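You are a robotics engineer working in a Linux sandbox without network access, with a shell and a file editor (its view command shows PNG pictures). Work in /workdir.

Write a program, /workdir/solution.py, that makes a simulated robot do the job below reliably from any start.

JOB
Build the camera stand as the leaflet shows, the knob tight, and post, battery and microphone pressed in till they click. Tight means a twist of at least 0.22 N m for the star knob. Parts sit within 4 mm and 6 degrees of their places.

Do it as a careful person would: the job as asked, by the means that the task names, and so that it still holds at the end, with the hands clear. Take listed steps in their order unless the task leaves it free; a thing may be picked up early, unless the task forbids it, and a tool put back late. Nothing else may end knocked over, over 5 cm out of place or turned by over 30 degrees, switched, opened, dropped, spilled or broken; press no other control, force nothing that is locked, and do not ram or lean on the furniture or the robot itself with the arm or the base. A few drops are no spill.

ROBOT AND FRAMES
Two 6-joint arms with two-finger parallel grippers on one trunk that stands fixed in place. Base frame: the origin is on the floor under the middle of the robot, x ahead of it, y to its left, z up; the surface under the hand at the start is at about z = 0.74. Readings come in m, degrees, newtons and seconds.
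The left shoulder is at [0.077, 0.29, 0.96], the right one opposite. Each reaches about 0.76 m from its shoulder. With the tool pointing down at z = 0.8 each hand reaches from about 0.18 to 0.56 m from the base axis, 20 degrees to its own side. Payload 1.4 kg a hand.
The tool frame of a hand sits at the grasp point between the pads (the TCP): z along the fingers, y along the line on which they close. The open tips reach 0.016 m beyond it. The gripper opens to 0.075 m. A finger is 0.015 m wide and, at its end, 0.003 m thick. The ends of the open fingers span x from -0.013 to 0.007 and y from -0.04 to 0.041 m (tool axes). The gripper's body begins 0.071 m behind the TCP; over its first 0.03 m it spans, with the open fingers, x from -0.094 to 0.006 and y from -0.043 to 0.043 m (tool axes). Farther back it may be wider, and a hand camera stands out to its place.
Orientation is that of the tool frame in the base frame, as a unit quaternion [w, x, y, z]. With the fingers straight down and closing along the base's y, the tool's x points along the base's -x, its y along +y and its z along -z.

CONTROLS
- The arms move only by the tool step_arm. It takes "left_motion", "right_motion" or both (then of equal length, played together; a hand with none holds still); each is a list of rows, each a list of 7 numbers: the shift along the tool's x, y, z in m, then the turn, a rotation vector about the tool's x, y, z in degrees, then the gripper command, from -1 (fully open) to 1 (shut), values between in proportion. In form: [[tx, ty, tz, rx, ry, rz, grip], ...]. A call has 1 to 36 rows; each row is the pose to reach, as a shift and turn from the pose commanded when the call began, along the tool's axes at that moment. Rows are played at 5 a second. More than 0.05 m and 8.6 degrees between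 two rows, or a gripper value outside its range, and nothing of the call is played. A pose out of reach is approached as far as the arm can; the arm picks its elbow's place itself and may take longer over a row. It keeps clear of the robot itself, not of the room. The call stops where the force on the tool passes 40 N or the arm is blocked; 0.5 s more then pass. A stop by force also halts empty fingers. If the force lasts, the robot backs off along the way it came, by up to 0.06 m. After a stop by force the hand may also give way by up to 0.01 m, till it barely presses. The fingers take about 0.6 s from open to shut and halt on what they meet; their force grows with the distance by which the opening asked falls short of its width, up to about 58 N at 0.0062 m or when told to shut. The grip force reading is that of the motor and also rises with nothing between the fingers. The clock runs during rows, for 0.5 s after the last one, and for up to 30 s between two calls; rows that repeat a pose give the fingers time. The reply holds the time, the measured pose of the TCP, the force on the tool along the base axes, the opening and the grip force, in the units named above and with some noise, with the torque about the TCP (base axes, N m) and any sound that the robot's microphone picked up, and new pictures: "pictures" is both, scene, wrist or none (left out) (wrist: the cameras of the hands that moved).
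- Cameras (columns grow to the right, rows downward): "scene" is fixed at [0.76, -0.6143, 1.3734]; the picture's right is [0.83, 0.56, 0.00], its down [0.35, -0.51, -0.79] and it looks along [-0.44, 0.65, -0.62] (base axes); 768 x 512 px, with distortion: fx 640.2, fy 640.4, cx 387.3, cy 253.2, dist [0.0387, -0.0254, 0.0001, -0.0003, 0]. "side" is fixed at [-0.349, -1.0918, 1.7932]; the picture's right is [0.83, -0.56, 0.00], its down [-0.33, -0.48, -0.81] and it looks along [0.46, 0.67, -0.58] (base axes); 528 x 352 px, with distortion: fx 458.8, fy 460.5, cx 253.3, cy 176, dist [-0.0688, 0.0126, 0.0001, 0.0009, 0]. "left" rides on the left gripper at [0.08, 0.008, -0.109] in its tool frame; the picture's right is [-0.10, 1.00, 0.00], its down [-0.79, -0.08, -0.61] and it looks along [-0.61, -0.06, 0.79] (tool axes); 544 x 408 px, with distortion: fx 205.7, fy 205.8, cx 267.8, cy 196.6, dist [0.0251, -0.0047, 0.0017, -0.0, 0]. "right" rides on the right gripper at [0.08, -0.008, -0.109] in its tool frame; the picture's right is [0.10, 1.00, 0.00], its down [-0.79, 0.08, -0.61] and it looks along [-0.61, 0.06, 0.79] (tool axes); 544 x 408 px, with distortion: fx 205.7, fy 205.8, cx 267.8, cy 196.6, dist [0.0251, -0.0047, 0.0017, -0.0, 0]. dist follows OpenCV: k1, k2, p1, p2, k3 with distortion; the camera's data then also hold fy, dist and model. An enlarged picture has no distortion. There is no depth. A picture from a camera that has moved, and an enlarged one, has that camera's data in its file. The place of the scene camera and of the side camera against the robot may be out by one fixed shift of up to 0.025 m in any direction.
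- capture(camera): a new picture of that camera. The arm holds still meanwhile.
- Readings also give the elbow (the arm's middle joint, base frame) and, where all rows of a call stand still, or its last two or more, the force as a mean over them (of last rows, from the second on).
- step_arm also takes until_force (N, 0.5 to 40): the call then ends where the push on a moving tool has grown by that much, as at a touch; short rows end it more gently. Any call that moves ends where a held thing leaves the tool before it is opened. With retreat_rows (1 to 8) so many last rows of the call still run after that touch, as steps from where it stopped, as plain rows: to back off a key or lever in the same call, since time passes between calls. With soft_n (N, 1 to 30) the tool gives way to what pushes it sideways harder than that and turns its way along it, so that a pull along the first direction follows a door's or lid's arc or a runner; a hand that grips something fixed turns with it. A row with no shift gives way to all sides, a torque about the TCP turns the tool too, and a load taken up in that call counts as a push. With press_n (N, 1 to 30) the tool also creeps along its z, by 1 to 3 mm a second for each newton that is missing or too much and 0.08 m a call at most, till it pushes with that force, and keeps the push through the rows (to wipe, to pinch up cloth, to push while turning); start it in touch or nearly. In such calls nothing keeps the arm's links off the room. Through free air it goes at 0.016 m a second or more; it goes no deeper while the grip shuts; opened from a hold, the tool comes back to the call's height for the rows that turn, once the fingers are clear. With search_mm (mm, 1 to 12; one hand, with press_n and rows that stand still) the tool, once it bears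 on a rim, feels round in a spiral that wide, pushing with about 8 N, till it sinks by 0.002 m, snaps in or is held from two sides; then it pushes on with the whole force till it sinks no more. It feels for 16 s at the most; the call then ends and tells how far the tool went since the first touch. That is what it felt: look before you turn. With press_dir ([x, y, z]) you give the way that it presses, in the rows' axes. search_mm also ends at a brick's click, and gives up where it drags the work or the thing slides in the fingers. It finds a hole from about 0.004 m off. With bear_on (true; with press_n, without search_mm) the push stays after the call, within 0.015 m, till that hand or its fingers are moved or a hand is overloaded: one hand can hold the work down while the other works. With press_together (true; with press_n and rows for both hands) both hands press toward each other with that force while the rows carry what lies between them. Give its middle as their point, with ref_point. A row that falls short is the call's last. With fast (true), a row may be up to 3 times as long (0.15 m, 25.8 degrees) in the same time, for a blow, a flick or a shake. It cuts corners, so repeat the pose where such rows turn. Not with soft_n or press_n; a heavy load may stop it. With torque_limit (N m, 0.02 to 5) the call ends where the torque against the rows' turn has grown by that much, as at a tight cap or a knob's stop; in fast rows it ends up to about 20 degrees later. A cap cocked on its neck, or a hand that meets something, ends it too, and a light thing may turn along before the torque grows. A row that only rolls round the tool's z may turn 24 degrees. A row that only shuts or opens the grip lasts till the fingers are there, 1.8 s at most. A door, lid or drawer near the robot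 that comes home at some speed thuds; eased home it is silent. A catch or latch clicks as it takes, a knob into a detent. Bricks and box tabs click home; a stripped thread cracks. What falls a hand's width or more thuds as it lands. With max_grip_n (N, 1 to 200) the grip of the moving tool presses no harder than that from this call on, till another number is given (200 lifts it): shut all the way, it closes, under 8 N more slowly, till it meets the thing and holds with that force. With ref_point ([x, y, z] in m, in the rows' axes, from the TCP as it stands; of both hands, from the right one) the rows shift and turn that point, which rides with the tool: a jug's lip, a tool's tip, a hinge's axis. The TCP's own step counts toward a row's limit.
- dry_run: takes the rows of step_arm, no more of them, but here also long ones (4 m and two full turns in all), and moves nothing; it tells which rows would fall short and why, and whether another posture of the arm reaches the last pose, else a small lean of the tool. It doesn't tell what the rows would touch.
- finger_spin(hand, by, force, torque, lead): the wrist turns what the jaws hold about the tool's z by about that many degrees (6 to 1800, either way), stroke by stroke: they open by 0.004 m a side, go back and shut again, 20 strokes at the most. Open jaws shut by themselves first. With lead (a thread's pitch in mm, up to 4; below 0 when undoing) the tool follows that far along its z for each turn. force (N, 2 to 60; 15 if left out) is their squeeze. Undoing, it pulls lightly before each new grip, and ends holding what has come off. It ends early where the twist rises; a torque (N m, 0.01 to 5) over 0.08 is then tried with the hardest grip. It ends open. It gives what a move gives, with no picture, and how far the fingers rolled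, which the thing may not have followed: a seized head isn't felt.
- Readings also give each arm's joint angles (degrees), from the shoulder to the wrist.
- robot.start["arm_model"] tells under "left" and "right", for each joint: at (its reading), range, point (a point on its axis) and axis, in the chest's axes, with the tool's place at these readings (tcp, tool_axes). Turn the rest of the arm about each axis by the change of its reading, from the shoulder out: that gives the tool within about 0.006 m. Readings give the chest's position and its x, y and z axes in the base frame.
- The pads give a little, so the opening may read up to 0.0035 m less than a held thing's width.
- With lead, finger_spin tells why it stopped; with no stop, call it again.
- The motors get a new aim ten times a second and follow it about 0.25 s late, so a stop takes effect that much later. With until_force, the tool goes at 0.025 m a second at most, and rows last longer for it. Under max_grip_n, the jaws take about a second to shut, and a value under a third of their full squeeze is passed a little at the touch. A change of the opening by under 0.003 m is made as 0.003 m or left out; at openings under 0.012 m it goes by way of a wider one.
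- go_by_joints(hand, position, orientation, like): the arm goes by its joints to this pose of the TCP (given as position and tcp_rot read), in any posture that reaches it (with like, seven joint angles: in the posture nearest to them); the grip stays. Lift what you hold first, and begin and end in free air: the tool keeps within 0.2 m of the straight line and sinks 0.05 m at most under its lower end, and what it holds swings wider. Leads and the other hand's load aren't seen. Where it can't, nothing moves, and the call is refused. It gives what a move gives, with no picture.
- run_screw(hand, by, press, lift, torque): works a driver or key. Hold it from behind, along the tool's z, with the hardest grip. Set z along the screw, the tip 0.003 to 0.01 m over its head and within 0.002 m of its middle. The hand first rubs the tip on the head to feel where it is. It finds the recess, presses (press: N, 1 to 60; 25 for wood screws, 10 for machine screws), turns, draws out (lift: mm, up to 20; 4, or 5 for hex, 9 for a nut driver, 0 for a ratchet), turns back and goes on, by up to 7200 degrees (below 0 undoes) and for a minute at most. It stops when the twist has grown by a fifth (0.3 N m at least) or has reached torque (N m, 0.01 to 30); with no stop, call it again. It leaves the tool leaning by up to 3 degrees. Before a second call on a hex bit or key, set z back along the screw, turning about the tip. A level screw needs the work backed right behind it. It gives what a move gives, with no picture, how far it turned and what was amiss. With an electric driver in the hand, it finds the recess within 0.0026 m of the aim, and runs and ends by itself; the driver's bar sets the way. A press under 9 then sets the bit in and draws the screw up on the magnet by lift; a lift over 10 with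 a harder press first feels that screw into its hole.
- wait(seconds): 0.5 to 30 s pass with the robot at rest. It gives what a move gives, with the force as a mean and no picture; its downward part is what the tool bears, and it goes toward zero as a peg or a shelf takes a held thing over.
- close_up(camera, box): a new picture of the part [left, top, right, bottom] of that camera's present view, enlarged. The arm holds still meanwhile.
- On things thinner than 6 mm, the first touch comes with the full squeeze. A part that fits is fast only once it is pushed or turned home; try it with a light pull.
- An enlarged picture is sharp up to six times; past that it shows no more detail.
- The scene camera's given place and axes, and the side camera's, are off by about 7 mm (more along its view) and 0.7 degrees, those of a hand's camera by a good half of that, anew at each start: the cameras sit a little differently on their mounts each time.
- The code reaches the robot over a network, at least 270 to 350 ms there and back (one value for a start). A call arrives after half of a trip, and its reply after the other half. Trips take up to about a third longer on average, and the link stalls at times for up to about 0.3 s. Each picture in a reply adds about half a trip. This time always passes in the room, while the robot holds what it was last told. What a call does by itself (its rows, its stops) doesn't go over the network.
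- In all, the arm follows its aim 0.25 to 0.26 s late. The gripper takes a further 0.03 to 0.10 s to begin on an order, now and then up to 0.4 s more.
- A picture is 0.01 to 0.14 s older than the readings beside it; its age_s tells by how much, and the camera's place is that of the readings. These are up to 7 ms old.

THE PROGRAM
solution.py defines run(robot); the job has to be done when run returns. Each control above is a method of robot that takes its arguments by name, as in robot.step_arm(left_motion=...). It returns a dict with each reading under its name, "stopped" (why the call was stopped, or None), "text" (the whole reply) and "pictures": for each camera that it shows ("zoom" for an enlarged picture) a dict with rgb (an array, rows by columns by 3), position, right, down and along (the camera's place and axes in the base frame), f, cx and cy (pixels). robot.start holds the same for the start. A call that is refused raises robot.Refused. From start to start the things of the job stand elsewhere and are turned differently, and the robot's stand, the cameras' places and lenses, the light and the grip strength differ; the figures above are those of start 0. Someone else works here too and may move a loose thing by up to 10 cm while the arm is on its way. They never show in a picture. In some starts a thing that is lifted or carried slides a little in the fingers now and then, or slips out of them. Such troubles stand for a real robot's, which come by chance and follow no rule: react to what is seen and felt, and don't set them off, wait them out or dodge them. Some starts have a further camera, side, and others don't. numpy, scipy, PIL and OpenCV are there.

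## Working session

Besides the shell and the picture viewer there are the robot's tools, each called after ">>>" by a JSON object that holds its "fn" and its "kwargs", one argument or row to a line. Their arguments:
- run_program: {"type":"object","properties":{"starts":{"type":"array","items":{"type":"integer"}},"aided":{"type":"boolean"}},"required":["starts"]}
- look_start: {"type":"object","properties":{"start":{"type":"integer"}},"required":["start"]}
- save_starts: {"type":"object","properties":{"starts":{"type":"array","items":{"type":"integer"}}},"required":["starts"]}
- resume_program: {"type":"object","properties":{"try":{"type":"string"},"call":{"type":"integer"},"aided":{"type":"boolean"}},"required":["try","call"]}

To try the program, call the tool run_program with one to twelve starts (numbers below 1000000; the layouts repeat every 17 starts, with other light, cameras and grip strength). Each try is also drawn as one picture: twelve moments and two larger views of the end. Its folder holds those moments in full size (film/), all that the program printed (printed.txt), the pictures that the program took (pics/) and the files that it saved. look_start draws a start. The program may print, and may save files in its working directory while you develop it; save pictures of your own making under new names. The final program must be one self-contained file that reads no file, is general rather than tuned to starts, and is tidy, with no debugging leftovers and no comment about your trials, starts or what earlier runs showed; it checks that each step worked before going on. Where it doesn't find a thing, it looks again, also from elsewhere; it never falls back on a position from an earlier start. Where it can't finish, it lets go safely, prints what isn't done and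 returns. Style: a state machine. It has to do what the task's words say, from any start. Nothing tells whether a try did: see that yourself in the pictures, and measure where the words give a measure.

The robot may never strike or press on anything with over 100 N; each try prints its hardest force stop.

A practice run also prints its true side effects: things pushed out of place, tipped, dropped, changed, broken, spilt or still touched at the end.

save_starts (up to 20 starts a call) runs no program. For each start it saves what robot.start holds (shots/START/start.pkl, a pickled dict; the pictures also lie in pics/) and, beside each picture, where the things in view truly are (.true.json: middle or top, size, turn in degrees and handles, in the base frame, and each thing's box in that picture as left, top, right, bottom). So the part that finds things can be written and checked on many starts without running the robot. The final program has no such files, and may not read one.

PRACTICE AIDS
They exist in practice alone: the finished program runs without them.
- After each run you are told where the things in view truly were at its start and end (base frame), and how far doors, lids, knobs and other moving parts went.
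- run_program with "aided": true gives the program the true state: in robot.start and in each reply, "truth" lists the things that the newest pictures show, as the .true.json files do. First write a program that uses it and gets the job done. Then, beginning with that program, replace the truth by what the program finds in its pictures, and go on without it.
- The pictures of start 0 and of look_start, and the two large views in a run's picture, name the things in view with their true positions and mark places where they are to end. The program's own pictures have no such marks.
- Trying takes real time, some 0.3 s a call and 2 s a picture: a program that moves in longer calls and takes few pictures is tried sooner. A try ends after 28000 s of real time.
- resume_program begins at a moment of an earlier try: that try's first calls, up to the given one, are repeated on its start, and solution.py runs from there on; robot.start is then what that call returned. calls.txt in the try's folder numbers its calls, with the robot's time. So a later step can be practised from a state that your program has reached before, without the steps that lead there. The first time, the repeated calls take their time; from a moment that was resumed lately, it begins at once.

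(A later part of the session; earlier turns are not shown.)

```bash
cd /workdir; ls; ls dev dev/src runs; wc -l dev/*.py dev/src/*.py
```

```text
dev
pics
runs
shots
solution.py
start0
tile.py
view
dev:
__pycache__
cal.pkl
dims.py
harness.py
kin.py
o1.txt
o2.txt
show.py
src
t1.py
t2.py
t3.py
t4.py
t5.py
t6.py
t7.py

dev/src:
a_math.py
b_shape.py
d_view.py

runs:
002_start8
003_start8
004_start1
004_start10
004_start5
004_start8
005_start0
005_start16
005_start6
   91 dev/dims.py
   41 dev/harness.py
   79 dev/kin.py
   12 dev/show.py
   17 dev/t1.py
   57 dev/t2.py
   20 dev/t3.py
   35 dev/t4.py
   27 dev/t5.py
   49 dev/t6.py
   30 dev/t7.py
  166 dev/src/a_math.py
  118 dev/src/b_shape.py
  220 dev/src/d_view.py
  962 total
```

```bash
cd /workdir/dev; cat src/a_math.py src/b_shape.py
```

```text
import cv2
import numpy as np
from scipy.spatial import ConvexHull
from scipy.spatial.transform import Rotation

MM = 1e-3
DEG = np.pi / 180
X, Y, Z = np.eye(3)


# ---------------------------------------------------------------- geometry

def rot(v):
    return cv2.Rodrigues(np.asarray(v, float).reshape(3))[0]


def rotvec(R):
    return Rotation.from_matrix(R[:3, :3]).as_rotvec()


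def rx(a):
    c, s = np.cos(a), np.sin(a)
    return np.array([[1, 0, 0], [0, c, -s], [0, s, c]])


def ry(a):
    c, s = np.cos(a), np.sin(a)
    return np.array([[c, 0, s], [0, 1, 0], [-s, 0, c]])


def rz(a):
    c, s = np.cos(a), np.sin(a)
    return np.array([[c, -s, 0], [s, c, 0], [0, 0, 1]])


def pose(R=None, p=(0, 0, 0)):
    T = np.eye(4)
    if R is not None:
        T[:3, :3] = R
    T[:3, 3] = p
    return T


def shift(x=0.0, y=0.0, z=0.0):
    return pose(None, (x, y, z))


def inv(T):
    return pose(T[:3, :3].T, -T[:3, :3].T @ T[:3, 3])


def apply(T, points):
    return np.asarray(points, float) @ T[:3, :3].T + T[:3, 3]


def twist(d):
    """The pose for a six-vector: a shift and a rotation vector."""
    return pose(rot(d[3:]), d[:3])


def untwist(T):
    return np.r_[T[:3, 3], rotvec(T)]


def adjoint(T):
    """Carries a small twist from the frame T into the frame that T is given in."""
    R, (x, y, z) = T[:3, :3], T[:3, 3]
    A = np.zeros((6, 6))
    A[:3, :3] = A[3:, 3:] = R
    A[:3, 3:] = np.array([[0, -z, y], [z, 0, -x], [-y, x, 0]]) @ R
    return A


def unit(v):
    v = np.asarray(v, float)
    return v / np.maximum(np.linalg.norm(v, axis=-1, keepdims=True), 1e-12)


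def norm(v):
    return float(np.linalg.norm(v))


def wrap(a, period=2 * np.pi):
    return (a + period / 2) % period - period / 2


def yaw_of(T):
    return np.arctan2(T[1, 0] - T[0, 1], T[0, 0] + T[1, 1])


def lean_of(T):
    return np.arccos(np.clip(T[2, 2], -1, 1))


def spread(*sigmas):
    """A covariance from six standard deviations, in mm and degrees."""
    return np.diag(np.square(np.array(sigmas, float) * [MM, MM, MM, DEG, DEG, DEG]))


# -------------------------------------------------------------- kinematics

SIDE = {"left": -1, "right": 1}
JOINT_LOW = np.radians([-148, -88, 2, -88, 2, -118])
JOINT_HIGH = np.radians([173, 118, 175, 88, 178, 118])
UPPER_ARM, FOREARM, FOREARM_BEND = 0.264, np.hypot(0.06, 0.245), np.arctan2(0.06, 0.245)


def shoulder(side):
    return np.array([0.06, -0.3 * SIDE[side], 0.96])


def chain(side, q):
    """The tool's pose at these joint angles, with a point on each joint's axis and the axes."""
    s = SIDE[side]
    p1, R = shoulder(side), rz(s * q[0])
    across = R[:, 1]
    p2, R = p1 + R @ [0.02, 0, 0], R @ ry(q[1])
    p3, R = p2 + R @ [0, 0, UPPER_ARM], R @ ry(q[2])
    p4, R = p3 + R @ [-0.06, 0, 0.245], R @ ry(q[3])
    wrist, a5, R = p4 + R @ [0, 0, 0.074], s * R[:, 0], R @ rx(s * q[4])
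    a6, R = R[:, 1], R @ ry(q[5])
    tool = pose(R @ np.array([[1, 0, 0], [0, 0, s], [0, -s, 0]]), wrist + R @ [0.044, 0.1663 * s, 0])
    return tool, np.array([p1, p2, p3, p4, wrist, wrist]), np.array([s * Z, across, across, across, a5, a6])


def tool_pose(side, q):
    return chain(side, q)[0]


def jacobian(side, q):
    T, points, axes = chain(side, q)
    return np.vstack([np.cross(axes, T[:3, 3] - points).T, axes.T])


def joints_for(side, T):
    """The elbow-up joint angles for a tool pose, or None beyond the arm's length."""
    s = SIDE[side]
    wrist = T[:3, 3] - 0.044 * T[:3, 0] - 0.1663 * T[:3, 2] - shoulder(side)
    heading = np.arctan2(wrist[1], wrist[0])
    z = rz(-heading) @ T[:3, 2]
    pitch = np.arctan2(z[0], z[2])
    if pitch < -0.5:
        pitch += 2 * np.pi
    q5 = np.arccos(np.clip(s * z[1], -1, 1))
    out = np.hypot(wrist[0], wrist[1]) - 0.02 - 0.074 * np.sin(pitch)
    up = wrist[2] - 0.074 * np.cos(pitch)
    c = (out * out + up * up - UPPER_ARM ** 2 - FOREARM ** 2) / (2 * UPPER_ARM * FOREARM)
    if abs(c) > 1:
        return None
    elbow = np.arccos(c)
    q2 = np.arctan2(out, up) - np.arctan2(FOREARM * np.sin(elbow), UPPER_ARM + FOREARM * c)
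    q3 = elbow + FOREARM_BEND
    x = (rz(heading) @ ry(pitch) @ rx(s * q5)).T @ T[:3, 0]
    return np.array([s * heading, q2, q3, pitch - q2 - q3, q5, np.arctan2(-x[2], x[0])])


def joint_room(q):
    """How far the posture is from the nearest joint limit or from a stretched elbow."""
    if q is None:
        return -1.0
    return min((q - JOINT_LOW).min(), (JOINT_HIGH - q).min(), (q[2] - FOREARM_BEND - 12 * DEG) / 2)


def downward(position, heading=0.0, tilt=0.0):
    """A tool pose whose fingers point down and lean by tilt toward heading; the camera is behind."""
    return pose(rz(heading) @ ry(-tilt) @ np.diag([-1.0, 1, -1]), position)


# ------------------------------------------------------------------ shapes

class Shape:
    """A rigid thing, built in mm: points along its edges, and convex solids that hide what is behind them."""

    def __init__(self, step=2.0):
        self.step, self.rows, self.solids, self.hulls = step, [], [], []

    def edge(self, a, b, n1, n2, bevel=0.0, count=None, limb=0):
        """A straight edge between faces with normals n1 and n2, or one outline (limb) of a round rod."""
        a, b = np.array(a, float), np.array(b, float)
        count = count or max(1, int(round(norm(b - a) / self.step)))
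        for t in (np.arange(count) + 0.5) / count:
            self.rows.append(np.r_[a + t * (b - a), unit(b - a), unit(n1), unit(n2), bevel, limb])

    def solid(self, points):
        points = np.array(points, float)
        planes = np.unique(np.round(ConvexHull(points).equations, 5), axis=0)
        self.solids.append(planes * [1, 1, 1, MM])
        self.hulls.append(points * MM)

    def block(self, xs, ys, zs):
        self.solid([(x, y, z) for x in xs for y in ys for z in zs])

    def outline(self, corners, z0, z1, bevel, ends=(0, 1), uprights=True):
        """The edges of a prism; corners run anticlockwise round matter, clockwise round a hole."""
        corners = np.array([(x, y, 0.0) for x, y in corners])
        along = unit(np.roll(corners, -1, 0) - corners)
        out = np.cross(along, Z)
        for k, a in enumerate(corners):
            b = corners[(k + 1) % len(corners)]
            gap = along[k] * min(1.0, norm(b - a) / 8)
            for end in ends:
                z = (z0, z1)[end] * Z
                self.edge(a + gap + z, b - gap + z, out[k], (-Z, Z)[end], bevel)
            if uprights and z1 - z0 > 3:
                convex = np.cross(along[k - 1], along[k])[2] > 0
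                self.edge(a + (z0 + 1) * Z, a + (z1 - 1) * Z, out[k - 1], out[k], bevel * convex)

    def box(self, x, y, width, depth, z0, z1, bevel=1.0, ends=(0, 1)):
        self.outline(rectangle(x, y, width, depth), z0, z1, bevel, ends)
        self.block((x - width / 2, x + width / 2), (y - depth / 2, y + depth / 2), (z0, z1))

    def frame(self, x, y, outer, inner, z0, z1, bevel=1.0, ends=(0, 1)):
        """A box with a rectangular hole from top to bottom."""
        self.outline(rectangle(x, y, *outer), z0, z1, bevel, ends)
        self.outline(rectangle(x, y, *inner)[::-1], z0, z1, bevel / 2, ends)
        for s in (-0.5, 0.5):
            self.block((x + s * inner[0], x + s * outer[0]), (y - outer[1] / 2, y + outer[1] / 2), (z0, z1))
            self.block((x - outer[0] / 2, x + outer[0] / 2), (y + s * inner[1], y + s * outer[1]), (z0, z1))

    def circle(self, x, y, radius, z, n1, n2):
        """A round edge; the faces' normals are given as (outward, upward)."""
        count = 4 * max(3, int(round(radius * 1.5 / self.step)))
        for a in np.arange(count) * 2 * np.pi / count:
            out, along = rz(a)[:, 0], rz(a)[:, 1]
            p = np.array([x, y, z]) + radius * out
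            self.edge(p - along, p + along, n1[0] * out + n1[1] * Z, n2[0] * out + n2[1] * Z, count=1)

    def rod(self, x, y, radius, z0, z1, ends=(0, 1)):
        for end in ends:
            self.circle(x, y, radius, (z0, z1)[end], (1, 0), (0, (-1, 1)[end]))
        for limb in (-1, 1):
            self.edge((x, y, z0 + 0.5), (x, y, z1 - 0.5), X, X, radius, limb=limb)
        self.solid([(x + radius * np.cos(a), y + radius * np.sin(a), z)
                    for a in np.arange(12) * np.pi / 6 for z in (z0, z1)])

    def done(self):
        rows = np.array(self.rows).reshape(-1, 14)
        self.point, self.along, self.n1, self.n2 = rows[:, :3] * MM, rows[:, 3:6], rows[:, 6:9], rows[:, 9:12]
        self.bevel, self.limb = rows[:, 12] * MM, rows[:, 13]
        self.ridge = unit(self.n1 + self.n2)
        inset = self.bevel / np.maximum((self.ridge * self.n1).sum(1), 0.3)
        self.core = self.point - self.ridge * (inset * (self.limb == 0))[:, None]
        self.corners = np.vstack(self.hulls)
        self.middle = (self.corners.min(0) + self.corners.max(0)) / 2
        self.radius = np.linalg.norm(self.corners - self.middle, axis=1).max()
        self.planes = np.vstack(self.solids)
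        self.starts = np.cumsum([0] + [len(s) for s in self.solids[:-1]])
        return self

    def hides(self, eye, points, margin=-0.15 * MM):
        """Which of the points (in the shape's frame) it hides from the eye."""
        hidden = np.zeros(len(points), bool)
        ray = eye - points
        t = np.clip(((self.middle - points) * ray).sum(1) / (ray * ray).sum(1), 0, 1)
        near = np.linalg.norm(points + t[:, None] * ray - self.middle, axis=1) < self.radius + 2 * abs(margin)
        if near.any():
            outside = self.planes[:, :3] @ points[near].T + self.planes[:, 3:] - margin
            rate = self.planes[:, :3] @ ray[near].T
            crossing = -outside / np.where(np.abs(rate) < 1e-12, 1e-12, rate)
            enter = np.maximum.reduceat(np.where(rate <= -1e-12, crossing, 0), self.starts)
            leave = np.minimum.reduceat(np.where(rate > -1e-12, crossing, 1), self.starts)
            hidden[near] = (np.maximum(enter, 0) < np.minimum(leave, 1)).any(0)
        return hidden

    def distance(self, points):
        """A lower bound of each point's distance from the shape; below zero inside."""
        outside = self.planes[:, :3] @ points.T + self.planes[:, 3:]
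        return np.maximum.reduceat(outside, self.starts).min(0)

    def contour(self, eye):
        """Where the edges appear from the eye, which are outlines, and which the shape itself lets be seen."""
        view = unit(eye - self.core)
        front1, front2 = (view * self.n1).sum(1) > 0, (view * self.n2).sum(1) > 0
        side = unit(np.cross(self.along, view))
        sign = np.where(self.limb != 0, self.limb, np.sign((side * self.ridge).sum(1)))
        is_outline = (front1 != front2) | (self.limb != 0)
        points = self.core + self.bevel[:, None] * np.where(is_outline[:, None], side * sign[:, None], self.ridge)
        seen = (front1 | front2 | (self.limb != 0)) & (np.abs((view * self.along).sum(1)) < 0.97)
        seen[seen] = ~self.hides(eye, np.where((self.limb != 0)[:, None], points, self.point)[seen])
        return points, is_outline, seen


def rectangle(x, y, width, depth):
    return [(x + a * width / 2, y + b * depth / 2) for a, b in ((1, -1), (1, 1), (-1, 1), (-1, -1))]
```

```bash
cd /workdir/dev; cat src/d_view.py dims.py
```

```text
# ---------------------------------------------------------------- pictures

class View:
    """One picture without distortion, with its colour gradients at several scales."""

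    def __init__(self, picture):
        rgb = np.asarray(picture["rgb"], np.uint8)
        self.f = float(picture["f"])
        self.centre = np.array([picture["cx"], picture["cy"]], float)
        if "dist" in picture and np.any(picture["dist"]):
            lens = np.array([[self.f, 0, self.centre[0]], [0, picture.get("fy", self.f), self.centre[1]], [0, 0, 1]])
            ideal = np.array([[self.f, 0, self.centre[0]], [0, self.f, self.centre[1]], [0, 0, 1]])
            maps = cv2.initUndistortRectifyMap(lens, np.array(picture["dist"], float), None, ideal,
                                               rgb.shape[1::-1], cv2.CV_32FC1)
            rgb = cv2.remap(rgb, *maps, cv2.INTER_CUBIC, borderMode=cv2.BORDER_REPLICATE)
        self.rgb, self.size = rgb, np.array(rgb.shape[1::-1])
        u, _, v = np.linalg.svd(np.array([picture["right"], picture["down"], picture["along"]], float).T)
        self.stated_pose = pose(u @ v, picture["position"])
        self.images = [np.sqrt(rgb.astype(np.float32) + 4)]
        self.gradients, self.edge_maps = {}, {}

    def project(self, points):
        return self.centre + self.f * points[..., :2] / np.maximum(points[..., 2:], 1e-3)

    def ray(self, pixel):
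        return np.r_[(np.asarray(pixel, float) - self.centre) / self.f, 1.0]

    def inside(self, pixels, border=3):
        return ((pixels > border) & (pixels < self.size - 1 - border)).all(-1)

    def gradient(self, level):
        """The gradients at half the size per level, and the strength that grain alone gives."""
        if level not in self.gradients:
            while len(self.images) <= level:
                self.images.append(cv2.pyrDown(self.images[-1]))
            smooth = cv2.GaussianBlur(self.images[level], (0, 0), 0.9 if level == 0 else 0.5)
            gx, gy = (cv2.Sobel(smooth, cv2.CV_32F, *d, scale=0.125) for d in ((1, 0), (0, 1)))
            grain = np.percentile(np.sqrt((gx[::2, ::2] ** 2 + gy[::2, ::2] ** 2).sum(2)), 35)
            self.gradients[level] = gx, gy, max(float(grain), 0.025)
        return self.gradients[level]

    def edge_map(self, level):
        """For eight directions, how much each pixel looks like an edge across that direction."""
        if level not in self.edge_maps:
            gx, gy, grain = self.gradient(level)
            xx, yy, xy = (gx * gx).sum(2), (gy * gy).sum(2), (gx * gy).sum(2)
            energy = xx + yy + 1e-9
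            strength = energy / (energy + (3 * grain + 0.06) ** 2)
            maps = []
            for a in np.arange(8) * np.pi / 8:
                share = (xx * np.cos(a) ** 2 + yy * np.sin(a) ** 2 + xy * np.sin(2 * a)) / energy
                maps.append(cv2.GaussianBlur((strength * (share ** 4 - 0.2)).astype(np.float32), (0, 0), 0.7))
            self.edge_maps[level] = np.array(maps)
        return self.edge_maps[level]

    def edges_near(self, pixels, normals, level, reach):
        """For each pixel the likeliest edge along its normal: its offset in pixels and how clear it is."""
        gx, gy, grain = self.gradient(level)
        steps = np.arange(-reach - 1, reach + 1.1, 0.5)
        tangents = normals[:, ::-1] * [-1, 1]
        line = pixels[:, None] / 2 ** level + steps[:, None] * normals[:, None]
        sx = sy = 0
        for slide in (-1.5, 0, 1.5):
            at = (line + slide * tangents[:, None]).astype(np.float32)
            sx = sx + cv2.remap(gx, at, None, cv2.INTER_LINEAR) / 3
            sy = sy + cv2.remap(gy, at, None, cv2.INTER_LINEAR) / 3
        across = np.linalg.norm(sx * normals[:, None, :1] + sy * normals[:, None, 1:], axis=2)
        straight = across ** 2 / ((sx * sx + sy * sy).sum(2) + 1e-9)
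        before, here, after = across[:, :-2], across[:, 1:-1], across[:, 2:]
        merit = ((here >= before) & (here > after)) * np.sqrt(here) * straight[:, 1:-1] ** 2
        merit = merit * np.exp(-0.5 * (steps[1:-1] / (0.6 * reach)) ** 2)
        rows, best = np.arange(len(pixels)), merit.argmax(1)
        a, b, c = before[rows, best], here[rows, best], after[rows, best]
        offset = steps[1:-1][best] + 0.25 * (a - c) / np.minimum(a - 2 * b + c, -1e-9)
        clear = (merit[rows, best] > 0) * b * b / (b * b + (2 * grain + 0.03) ** 2) * straight[rows, best + 1] ** 2
        return np.clip(offset, -reach - 1, reach + 1) * 2 ** level, clear


class Match:
    """Fits a shape's edges to a picture. Poses are those of the shape in the camera's frame."""

    def __init__(self, view, shape, blockers=()):
        self.view, self.shape, self.blockers = view, shape, blockers

    def samples(self, T, most=500):
        """The edge points in sight, their pixels and normals, and which are outlines."""
        points, is_outline, seen = self.shape.contour(inv(T)[:3, 3])
        self.possible = max(int(seen.sum()), 1)
        placed = apply(T, points)
        pixels = self.view.project(placed)
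        seen &= self.view.inside(pixels) & (placed[:, 2] > 0.02)
        for shape, where, margin in self.blockers:
            if seen.any():
                back = inv(where)
                seen[seen] = ~shape.hides(back[:3, 3], apply(back, placed[seen]), margin)
        self.in_sight = int(seen.sum())
        keep = np.flatnonzero(seen)
        if len(keep) > most:
            keep = keep[np.linspace(0, len(keep) - 1, most).astype(int)]
        ahead = self.view.project(placed[keep] + 1e-4 * self.shape.along[keep] @ T[:3, :3].T)
        normals = unit(ahead - pixels[keep])[:, ::-1] * [1, -1]
        self.kept = keep
        return points[keep], pixels[keep], normals, is_outline[keep]

    def slopes(self, T, points, normals):
        """Pixels along each normal per unit of the shape's twist."""
        placed = apply(T, points)
        depth = placed[:, 2:]
        g = self.view.f / depth * np.c_[normals, -(normals * placed[:, :2] / depth).sum(1)] @ T[:3, :3]
        return np.c_[g, np.cross(points, g)]

    def level_for(self, T, pixel_size):
        """The coarsest level at which a pixel covers no more than pixel_size on the shape."""
        per_metre = self.view.f / max(apply(T, self.shape.middle)[2], 0.05)
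        return int(np.clip(np.floor(np.log2(pixel_size * per_metre)), 0, 4))

    def slide(self, T, level, reach):
        """The best shift of the shape across the picture, within reach pixels: its merit and the pose."""
        points, pixels, normals, is_outline = self.samples(T, 160)
        if len(points) < 12:
            return -1.0, T
        maps = self.view.edge_map(level)
        r = int(np.ceil(reach / 2 ** level))
        key = (level, r)
        if key not in self.view.edge_maps:
            self.view.edge_maps[key] = np.pad(maps, ((0, 0), (r + 1, r + 1), (r + 1, r + 1)))
        padded = self.view.edge_maps[key]
        cells = np.round(pixels / 2 ** level).astype(int) + 1
        bins = np.round(np.arctan2(normals[:, 1], normals[:, 0]) / (np.pi / 8)).astype(int) % 8
        total = np.zeros((2 * r + 1, 2 * r + 1), np.float32)
        for (u, v), b, twice in zip(cells, bins, is_outline):
            total += (1 + twice) * padded[b, v:v + 2 * r + 1, u:u + 2 * r + 1]
        grid = np.arange(-r, r + 1) / max(r, 1)
        total = total / (len(points) + is_outline.sum() + 10) - 0.04 * (grid[:, None] ** 2 + grid ** 2)
        v, u = np.unravel_index(total.argmax(), total.shape)
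        middle = apply(T, points.mean(0))
        seen_at = self.view.project(middle) + np.array([u - r, v - r]) * 2 ** level
        return float(total[v, u]), shift(*(self.view.ray(seen_at) * middle[2] - middle)) @ T

    def refine(self, T, expected, covariance, coarsest, finest):
        """Draws the pose T onto the edges, held toward the expected pose by its covariance."""
        stiffness = np.linalg.inv(covariance)
        information = pull = None
        for level in [*range(coarsest, finest - 1, -1), finest]:
            for reach in (3, 2):
                points, pixels, normals, is_outline = self.samples(T)
                if len(points) < 12:
                    return None
                offset, clear = self.view.edges_near(pixels, normals, level, reach)
                J = self.slopes(T, points, normals)
                per_mm = self.view.f * MM / apply(T, points)[:, 2]
                scatter = np.hypot(0.45 * 2 ** level, per_mm * np.where(is_outline, 0.08, 0.22))
                weight = clear / scatter ** 2 * min(1.0, 50 / max(clear.sum(), 1))
                drift, step = untwist(inv(expected) @ T), np.zeros(6)
                for width in (4, 3, 2, 2):
                    w = weight / (1 + ((offset - J @ step) / (width * scatter)) ** 2) ** 2
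                    information, pull = J.T @ (w[:, None] * J), J.T @ (w * offset)
                    step = np.linalg.solve(information + stiffness, pull - stiffness @ drift)
                T = T @ twist(step)
        hits = clear * np.exp(-0.5 * ((offset - J @ step) / (1.5 * scatter)) ** 2)
        share = 1.0 + is_outline
        drift = untwist(inv(expected) @ T)
        self.last = points, normals, offset - J @ step, w, hits
        return Fit(T, information, pull - information @ step, float((hits * share).sum() / share.sum()),
                   self.in_sight / self.possible, float(np.sqrt(drift @ stiffness @ drift)))

    def locate(self, expected, covariance, turns=(0.0,)):
        """The best fit within what the covariance allows, also trying these turns about the shape's z."""
        middle = self.shape.middle
        placed = apply(expected, middle)
        if placed[2] < 0.03:
            return None
        across = np.vstack([self.slopes(expected, middle[None], n[None]) for n in np.eye(2)])
        doubt = across @ covariance @ across.T
        reach = min(3 * np.sqrt(np.linalg.eigvalsh(doubt)[-1]), 0.3 * self.view.size[0])
        level = self.level_for(expected, np.clip(self.shape.radius / 14, 1.4 * MM, 2.6 * MM))
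        finest = self.level_for(expected, 0.3 * MM)
        rest = covariance - covariance @ across.T @ np.linalg.solve(doubt, across @ covariance)
        starts = [expected @ pose(rz(a)) for a in turns]
        pixel = 2 ** level * placed[2] / self.view.f
        starts = [T @ twist(d) for T in starts for d in self.variations(expected, rest, pixel, 45 // len(turns))]
        if len(starts) > 1 or reach > 1.5 * 2 ** level:
            ranked = sorted((self.slide(T, level, reach) for T in starts), key=lambda r: -r[0])
            starts = []
            for merit, T in ranked:
                if merit > 0.7 * ranked[0][0] and len(starts) < 3 and all(
                        np.abs(self.view.project(apply(T, self.shape.corners))
                               - self.view.project(apply(S, self.shape.corners))).max() > 3 * 2 ** level
                        for S in starts):
                    starts.append(T)
        fits = []
        for T in starts:
            turn = min(turns, key=lambda a: abs(wrap(a - yaw_of(inv(expected) @ T))))
            fits.append(self.refine(T, expected @ pose(rz(turn)), covariance, level, finest))
        return max((f for f in fits if f), key=lambda f: f.score - 0.003 * f.surprise ** 2, default=None)

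    def variations(self, T, covariance, pixel, most):
        """Twists that cover the covariance in steps which deform the shape's picture by some three pixels."""
        corners = self.shape.corners[::3]
        J = np.vstack([self.slopes(T, corners, np.tile(n, (len(corners), 1))) for n in np.eye(2)])
        J *= apply(T, self.shape.middle)[2] / self.view.f / pixel / np.sqrt(len(corners))
        values, vectors = np.linalg.eigh(covariance)
        root = vectors * np.sqrt(np.maximum(values, 0))
        _, effects, ways = np.linalg.svd(J @ root, full_matrices=False)
        grid = np.zeros((1, 6))
        for k, effect in enumerate(effects[:4]):
            count = int(min(2.5 * effect / 2.5 + 0.3, 5))
            steps = np.arange(-count, count + 1) * max(2.5 / max(effect, 1e-9), 0.5)
            grid = (grid[:, None] + steps[:, None] * ways[k]).reshape(-1, 6)
        return grid[np.argsort((grid ** 2).sum(1))[:max(most, 1)]] @ root.T


class Fit:
    """A fitted pose, with the information and the remaining pull of the edges on its twist."""

    def __init__(self, T, information, pull, score, share_seen, surprise):
        self.pose, self.information, self.pull = T, information, pull
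        self.score, self.share_seen, self.surprise = score, share_seen, surprise
import sys,glob
for f in ('a_math','b_shape','d_view'): exec(open(f'/workdir/dev/src/{f}.py').read())
def plate(p):
    s=Shape(3);s.box(0,0,200,140,0,p['t'],p['b'])
    s.step=1.5
    s.frame(p['sx'],0,(p['so'],)*2,(p['si'],)*2,p['t'],40,p['sb'])
    s.rod(p['jx'],p['jy'],p['jr'],p['t'],p['jz']);s.circle(p['jx'],p['jy'],p['jh'],p['jz'],(-1,0),(0,1))
    s.step=3;c=rectangle(p['gx'],p['gy'],p['gw'],p['gd'])
    for k in range(4): s.edge((*c[k],p['t']+.2),(*c[k-1],p['t']+.2),Z,Z,count=25)
    return s.done()
def post(p):
    s=Shape();s.box(0,0,24,24,0,p['z1'],p['b']);s.box(0,0,p['w'],p['w'],p['z1'],p['z2'],p['b2']);s.step=1;s.rod(0,0,p['r'],p['z2'],177,ends=(0,))
    s.circle(0,0,2,180,(1,1),(0,1))
    return s.done()
def block(p):
    s=Shape(3);s.frame(0,p['hy'],(52,130-2*p['hy']),(p['h'],)*2,0,34,p['b'],ends=(1,))
    s.outline(rectangle(0,0,52,130),0,1,p['b'],ends=(0,))
    s.box(0,p['hy']-65,52,2*p['hy'],0,p['z'],p['b'],ends=(1,));s.outline(rectangle(0,p['my'],p['m'],p['m'])[::-1],p['z']-1,p['z'],0.3,ends=(1,))
    return s.done()
def spacer(p):
    s=Shape(1.5);s.frame(0,0,(28,28),(p['i'],)*2,0,28,p['b']);return s.done()
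def hub(s,p,end):
    s.step=1.5;s.frame(0,0,(p['o'],)*2,(p['i'],)*2,0,20,p['b']);s.step=2
    for y in(-1,1):
        for z,n in((p['z0'],-Z),(p['z1'],Z)): s.edge((p['o']/2+1,y*p['w']/2,z),(end-1,y*p['w']/2,z),y*Y,n,p['b'],count=20)
    s.block((p['o']/2,end),(-p['w']/2,p['w']/2),(p['z0'],p['z1']))
def lamp(p):
    s=Shape();hub(s,p,p['x']-45);c=p['c'];x=p['x'];a,b=p['r0'],p['r1'];ri=p['ri']
    s.circle(x,0,45-c,b,(1,1),(0,1));s.circle(x,0,45,b-c,(1,0),(1,1));s.circle(x,0,45,a+c,(1,0),(1,-1))
    s.circle(x,0,ri+c,b,(-1,1),(0,1));s.circle(x,0,ri,b-c,(-1,0),(-1,1));s.circle(x,0,ri,a+c,(-1,0),(-1,-1))
    for k in range(12):
        s.solid([(x+r*np.cos(t),r*np.sin(t),z) for t in(k*np.pi/6,(k+1)*np.pi/6) for r,z in((ri+1.2,a),(ri+1.2,b-c),(ri+c+1.2,b),(45-c,b),(45,b-c),(45,a))])
    return s.done()
def arm(p):
    s=Shape();hub(s,p,p['x']-p['tw']/2)
    s.frame(p['x'],0,(p['tw'],p['td']),(p['iw'],p['id']),0,p['tz'],p['b'])
    s.outline(rectangle(p['x'],0,p['lw'],p['ld'])[::-1],p['lz']-1,p['lz'],0.3,ends=(1,))
    for g in(-.5,.5):
        s.block((p['x']+g*p['lw'],p['x']+g*p['iw']),(-p['id']/2,p['id']/2),(0,p['lz']));s.block((p['x']-p['iw']/2,p['x']+p['iw']/2),(g*p['ld'],g*p['id']),(0,p['lz']))
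    return s.done()
def camera(p):
    s=Shape();s.box(0,0,56,46,p['z0'],p['z1'],p['b']);s.frame(0,0,(p['ow'],p['od']),(p['iw'],p['id']),p['z1'],80,p['b2']);s.rod(0,0,p['r'],0,p['z0'],ends=(0,))
    return s.done()
def battery(p):
    s=Shape(1.5);s.box(0,0,42,32,0,p['h'],p['b']);return s.done()
def knob(p):
    s=Shape(1.5);s.rod(0,0,p['r'],0,p['z'],ends=(0,))
    c=[((20,p['r1'],p['r2'],p['r1'])[k%4]*np.cos(k*np.pi/12),(20,p['r1'],p['r2'],p['r1'])[k%4]*np.sin(k*np.pi/12)) for k in range(24)]
    s.outline(c,p['z'],26,0,uprights=False)
    for k in range(6):
        R=rz(k*np.pi/3);s.edge(R@[20,0,p['z']+1],R@[20,0,25],R@rz(.7)@X,R@rz(-.7)@X,count=7)
        s.solid([(x,y,z) for x,y in[(0,0)]+[c[(4*k+j)%24] for j in(-2,0,2)] for z in(p['z'],26)])
    return s.done()
def mic(p):
    s=Shape(1.5);s.rod(0,0,p['r0'],2,p['z0'],ends=());s.rod(0,0,p['r1'],p['z0'],p['z1'],ends=(0,));s.rod(0,0,p['r2'],p['z2'],p['z3'],ends=())
    s.circle(0,0,1.5,0,(1,-1),(0,-1));s.circle(0,0,p['r3'],98,(1,1),(0,1));s.circle(0,0,p['r4'],p['z4'],(1,-.5),(0,-1))
    return s.done()
D={'stand plate':(plate,dict(t=10,b=2.5,sx=-72,so=38,si=25,sb=1,jx=82,jy=52,jr=10,jz=30,jh=3.5,gx=27,gy=-11,gw=80,gd=84),(0,0,20)),
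'square post':(post,dict(z1=100,z2=166,w=16,b=1,b2=1,r=3.5),(0,0,90)),
'post block':(block,dict(hy=33,h=30,b=0.8,z=30,my=-33,m=8),(0,0,17)),
'square spacer':(spacer,dict(i=18,b=1),(0,0,14)),
'ring lamp':(lamp,dict(o=30,i=18,b=1,w=14,z0=2,z1=12,x=110,r0=0,r1=12,ri=26,c=1.5),(70,0,10)),
'camera arm':(arm,dict(o=30,i=18,b=1,w=14,z0=2,z1=14,x=110,tw=65,td=55,iw=57,id=47,tz=18,lw=46,ld=38,lz=4),(64,0,10)),
'video camera':(camera,dict(z0=22,z1=74,b=1.5,ow=50,od=40,iw=43,id=33,b2=0.6,r=18),(0,0,40)),
'camera battery':(battery,dict(h=20.5,b=1.2),(0,0,10.3)),
'star knob':(knob,dict(r=12,z=14,r1=18.2,r2=16.5),(0,0,13)),
'microphone':(mic,dict(r0=3,r1=8,r2=12.7,r3=6,r4=9,z0=18,z1=64,z2=74,z3=88,z4=66),(0,0,49))}
def truth_pose(t):
    c=np.array(D[t['name']][2])*MM
    R=rz(t['yaw']*DEG)
    return pose(R,t['centre'])@shift(*-c)
def overlay(view,m,T,gamma=0.7,up=1):
    im=np.ascontiguousarray((255*(view.rgb/255.)**gamma).astype(np.uint8))
    if up>1: im=cv2.resize(im,None,fx=up,fy=up,interpolation=cv2.INTER_CUBIC)
    _,px,n,o=m.samples(T,3000)
    for p,k in zip(px,o): cv2.circle(im,tuple(np.round(((p+.5)*up-.5)*16).astype(int)),16,(0,255,0) if k else (0,255,255),-1,cv2.LINE_AA,4)
    return im
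def mount(h):
    s=SIDE[h];R=np.array([[0.097*s,0.9953,0],[-0.7871,0.0767*s,-0.612],[-0.6091,0.0594*s,0.7909]]).T;u,_,v=np.linalg.svd(R);return pose(u@v,[0.08,-0.008*s,-0.109])
def gripper(w):
    s=Shape()
    for g in(-1,1):
        P=lambda x,y,z:(x,g*(y+w/2),z)
        s.edge(P(7,0.3,13.6),P(7,1.9,13.6),X,Z-X*.9,count=8)
        s.edge(P(6.7,3,14),P(6.8,7.6,-12.1),X,g*Y-X,count=25);s.edge(P(6.8,7.6,-12.1),P(7.2,23.3,-50.5),X,g*Y-X,count=30)
        I=[P(-6.7,0,12),P(-17.3,0,0),P(-30,0,-20),P(-44,0,-40)]
        for u,v in zip(I,I[1:]): s.edge(u,v,-g*Y,-X,count=12)
        lv=[(15,7,-5,2.7,2.5),(0,7,-17.3,5.5,3),(-12,7,-25,7.6,3),(-48,7.2,-51,22.5,4),(-69,7.2,-94,27,6)]
        for a,b in zip(lv,lv[1:]): s.solid([P(x,y,z) for z,x1,x0,y1,y0 in(a,b) for x,y in((x1,0),(x1,y1),(x0,0),(x0,y0))])
    s.block((-94,10),(-48,48),(-101,-66))
    return s.done()
```

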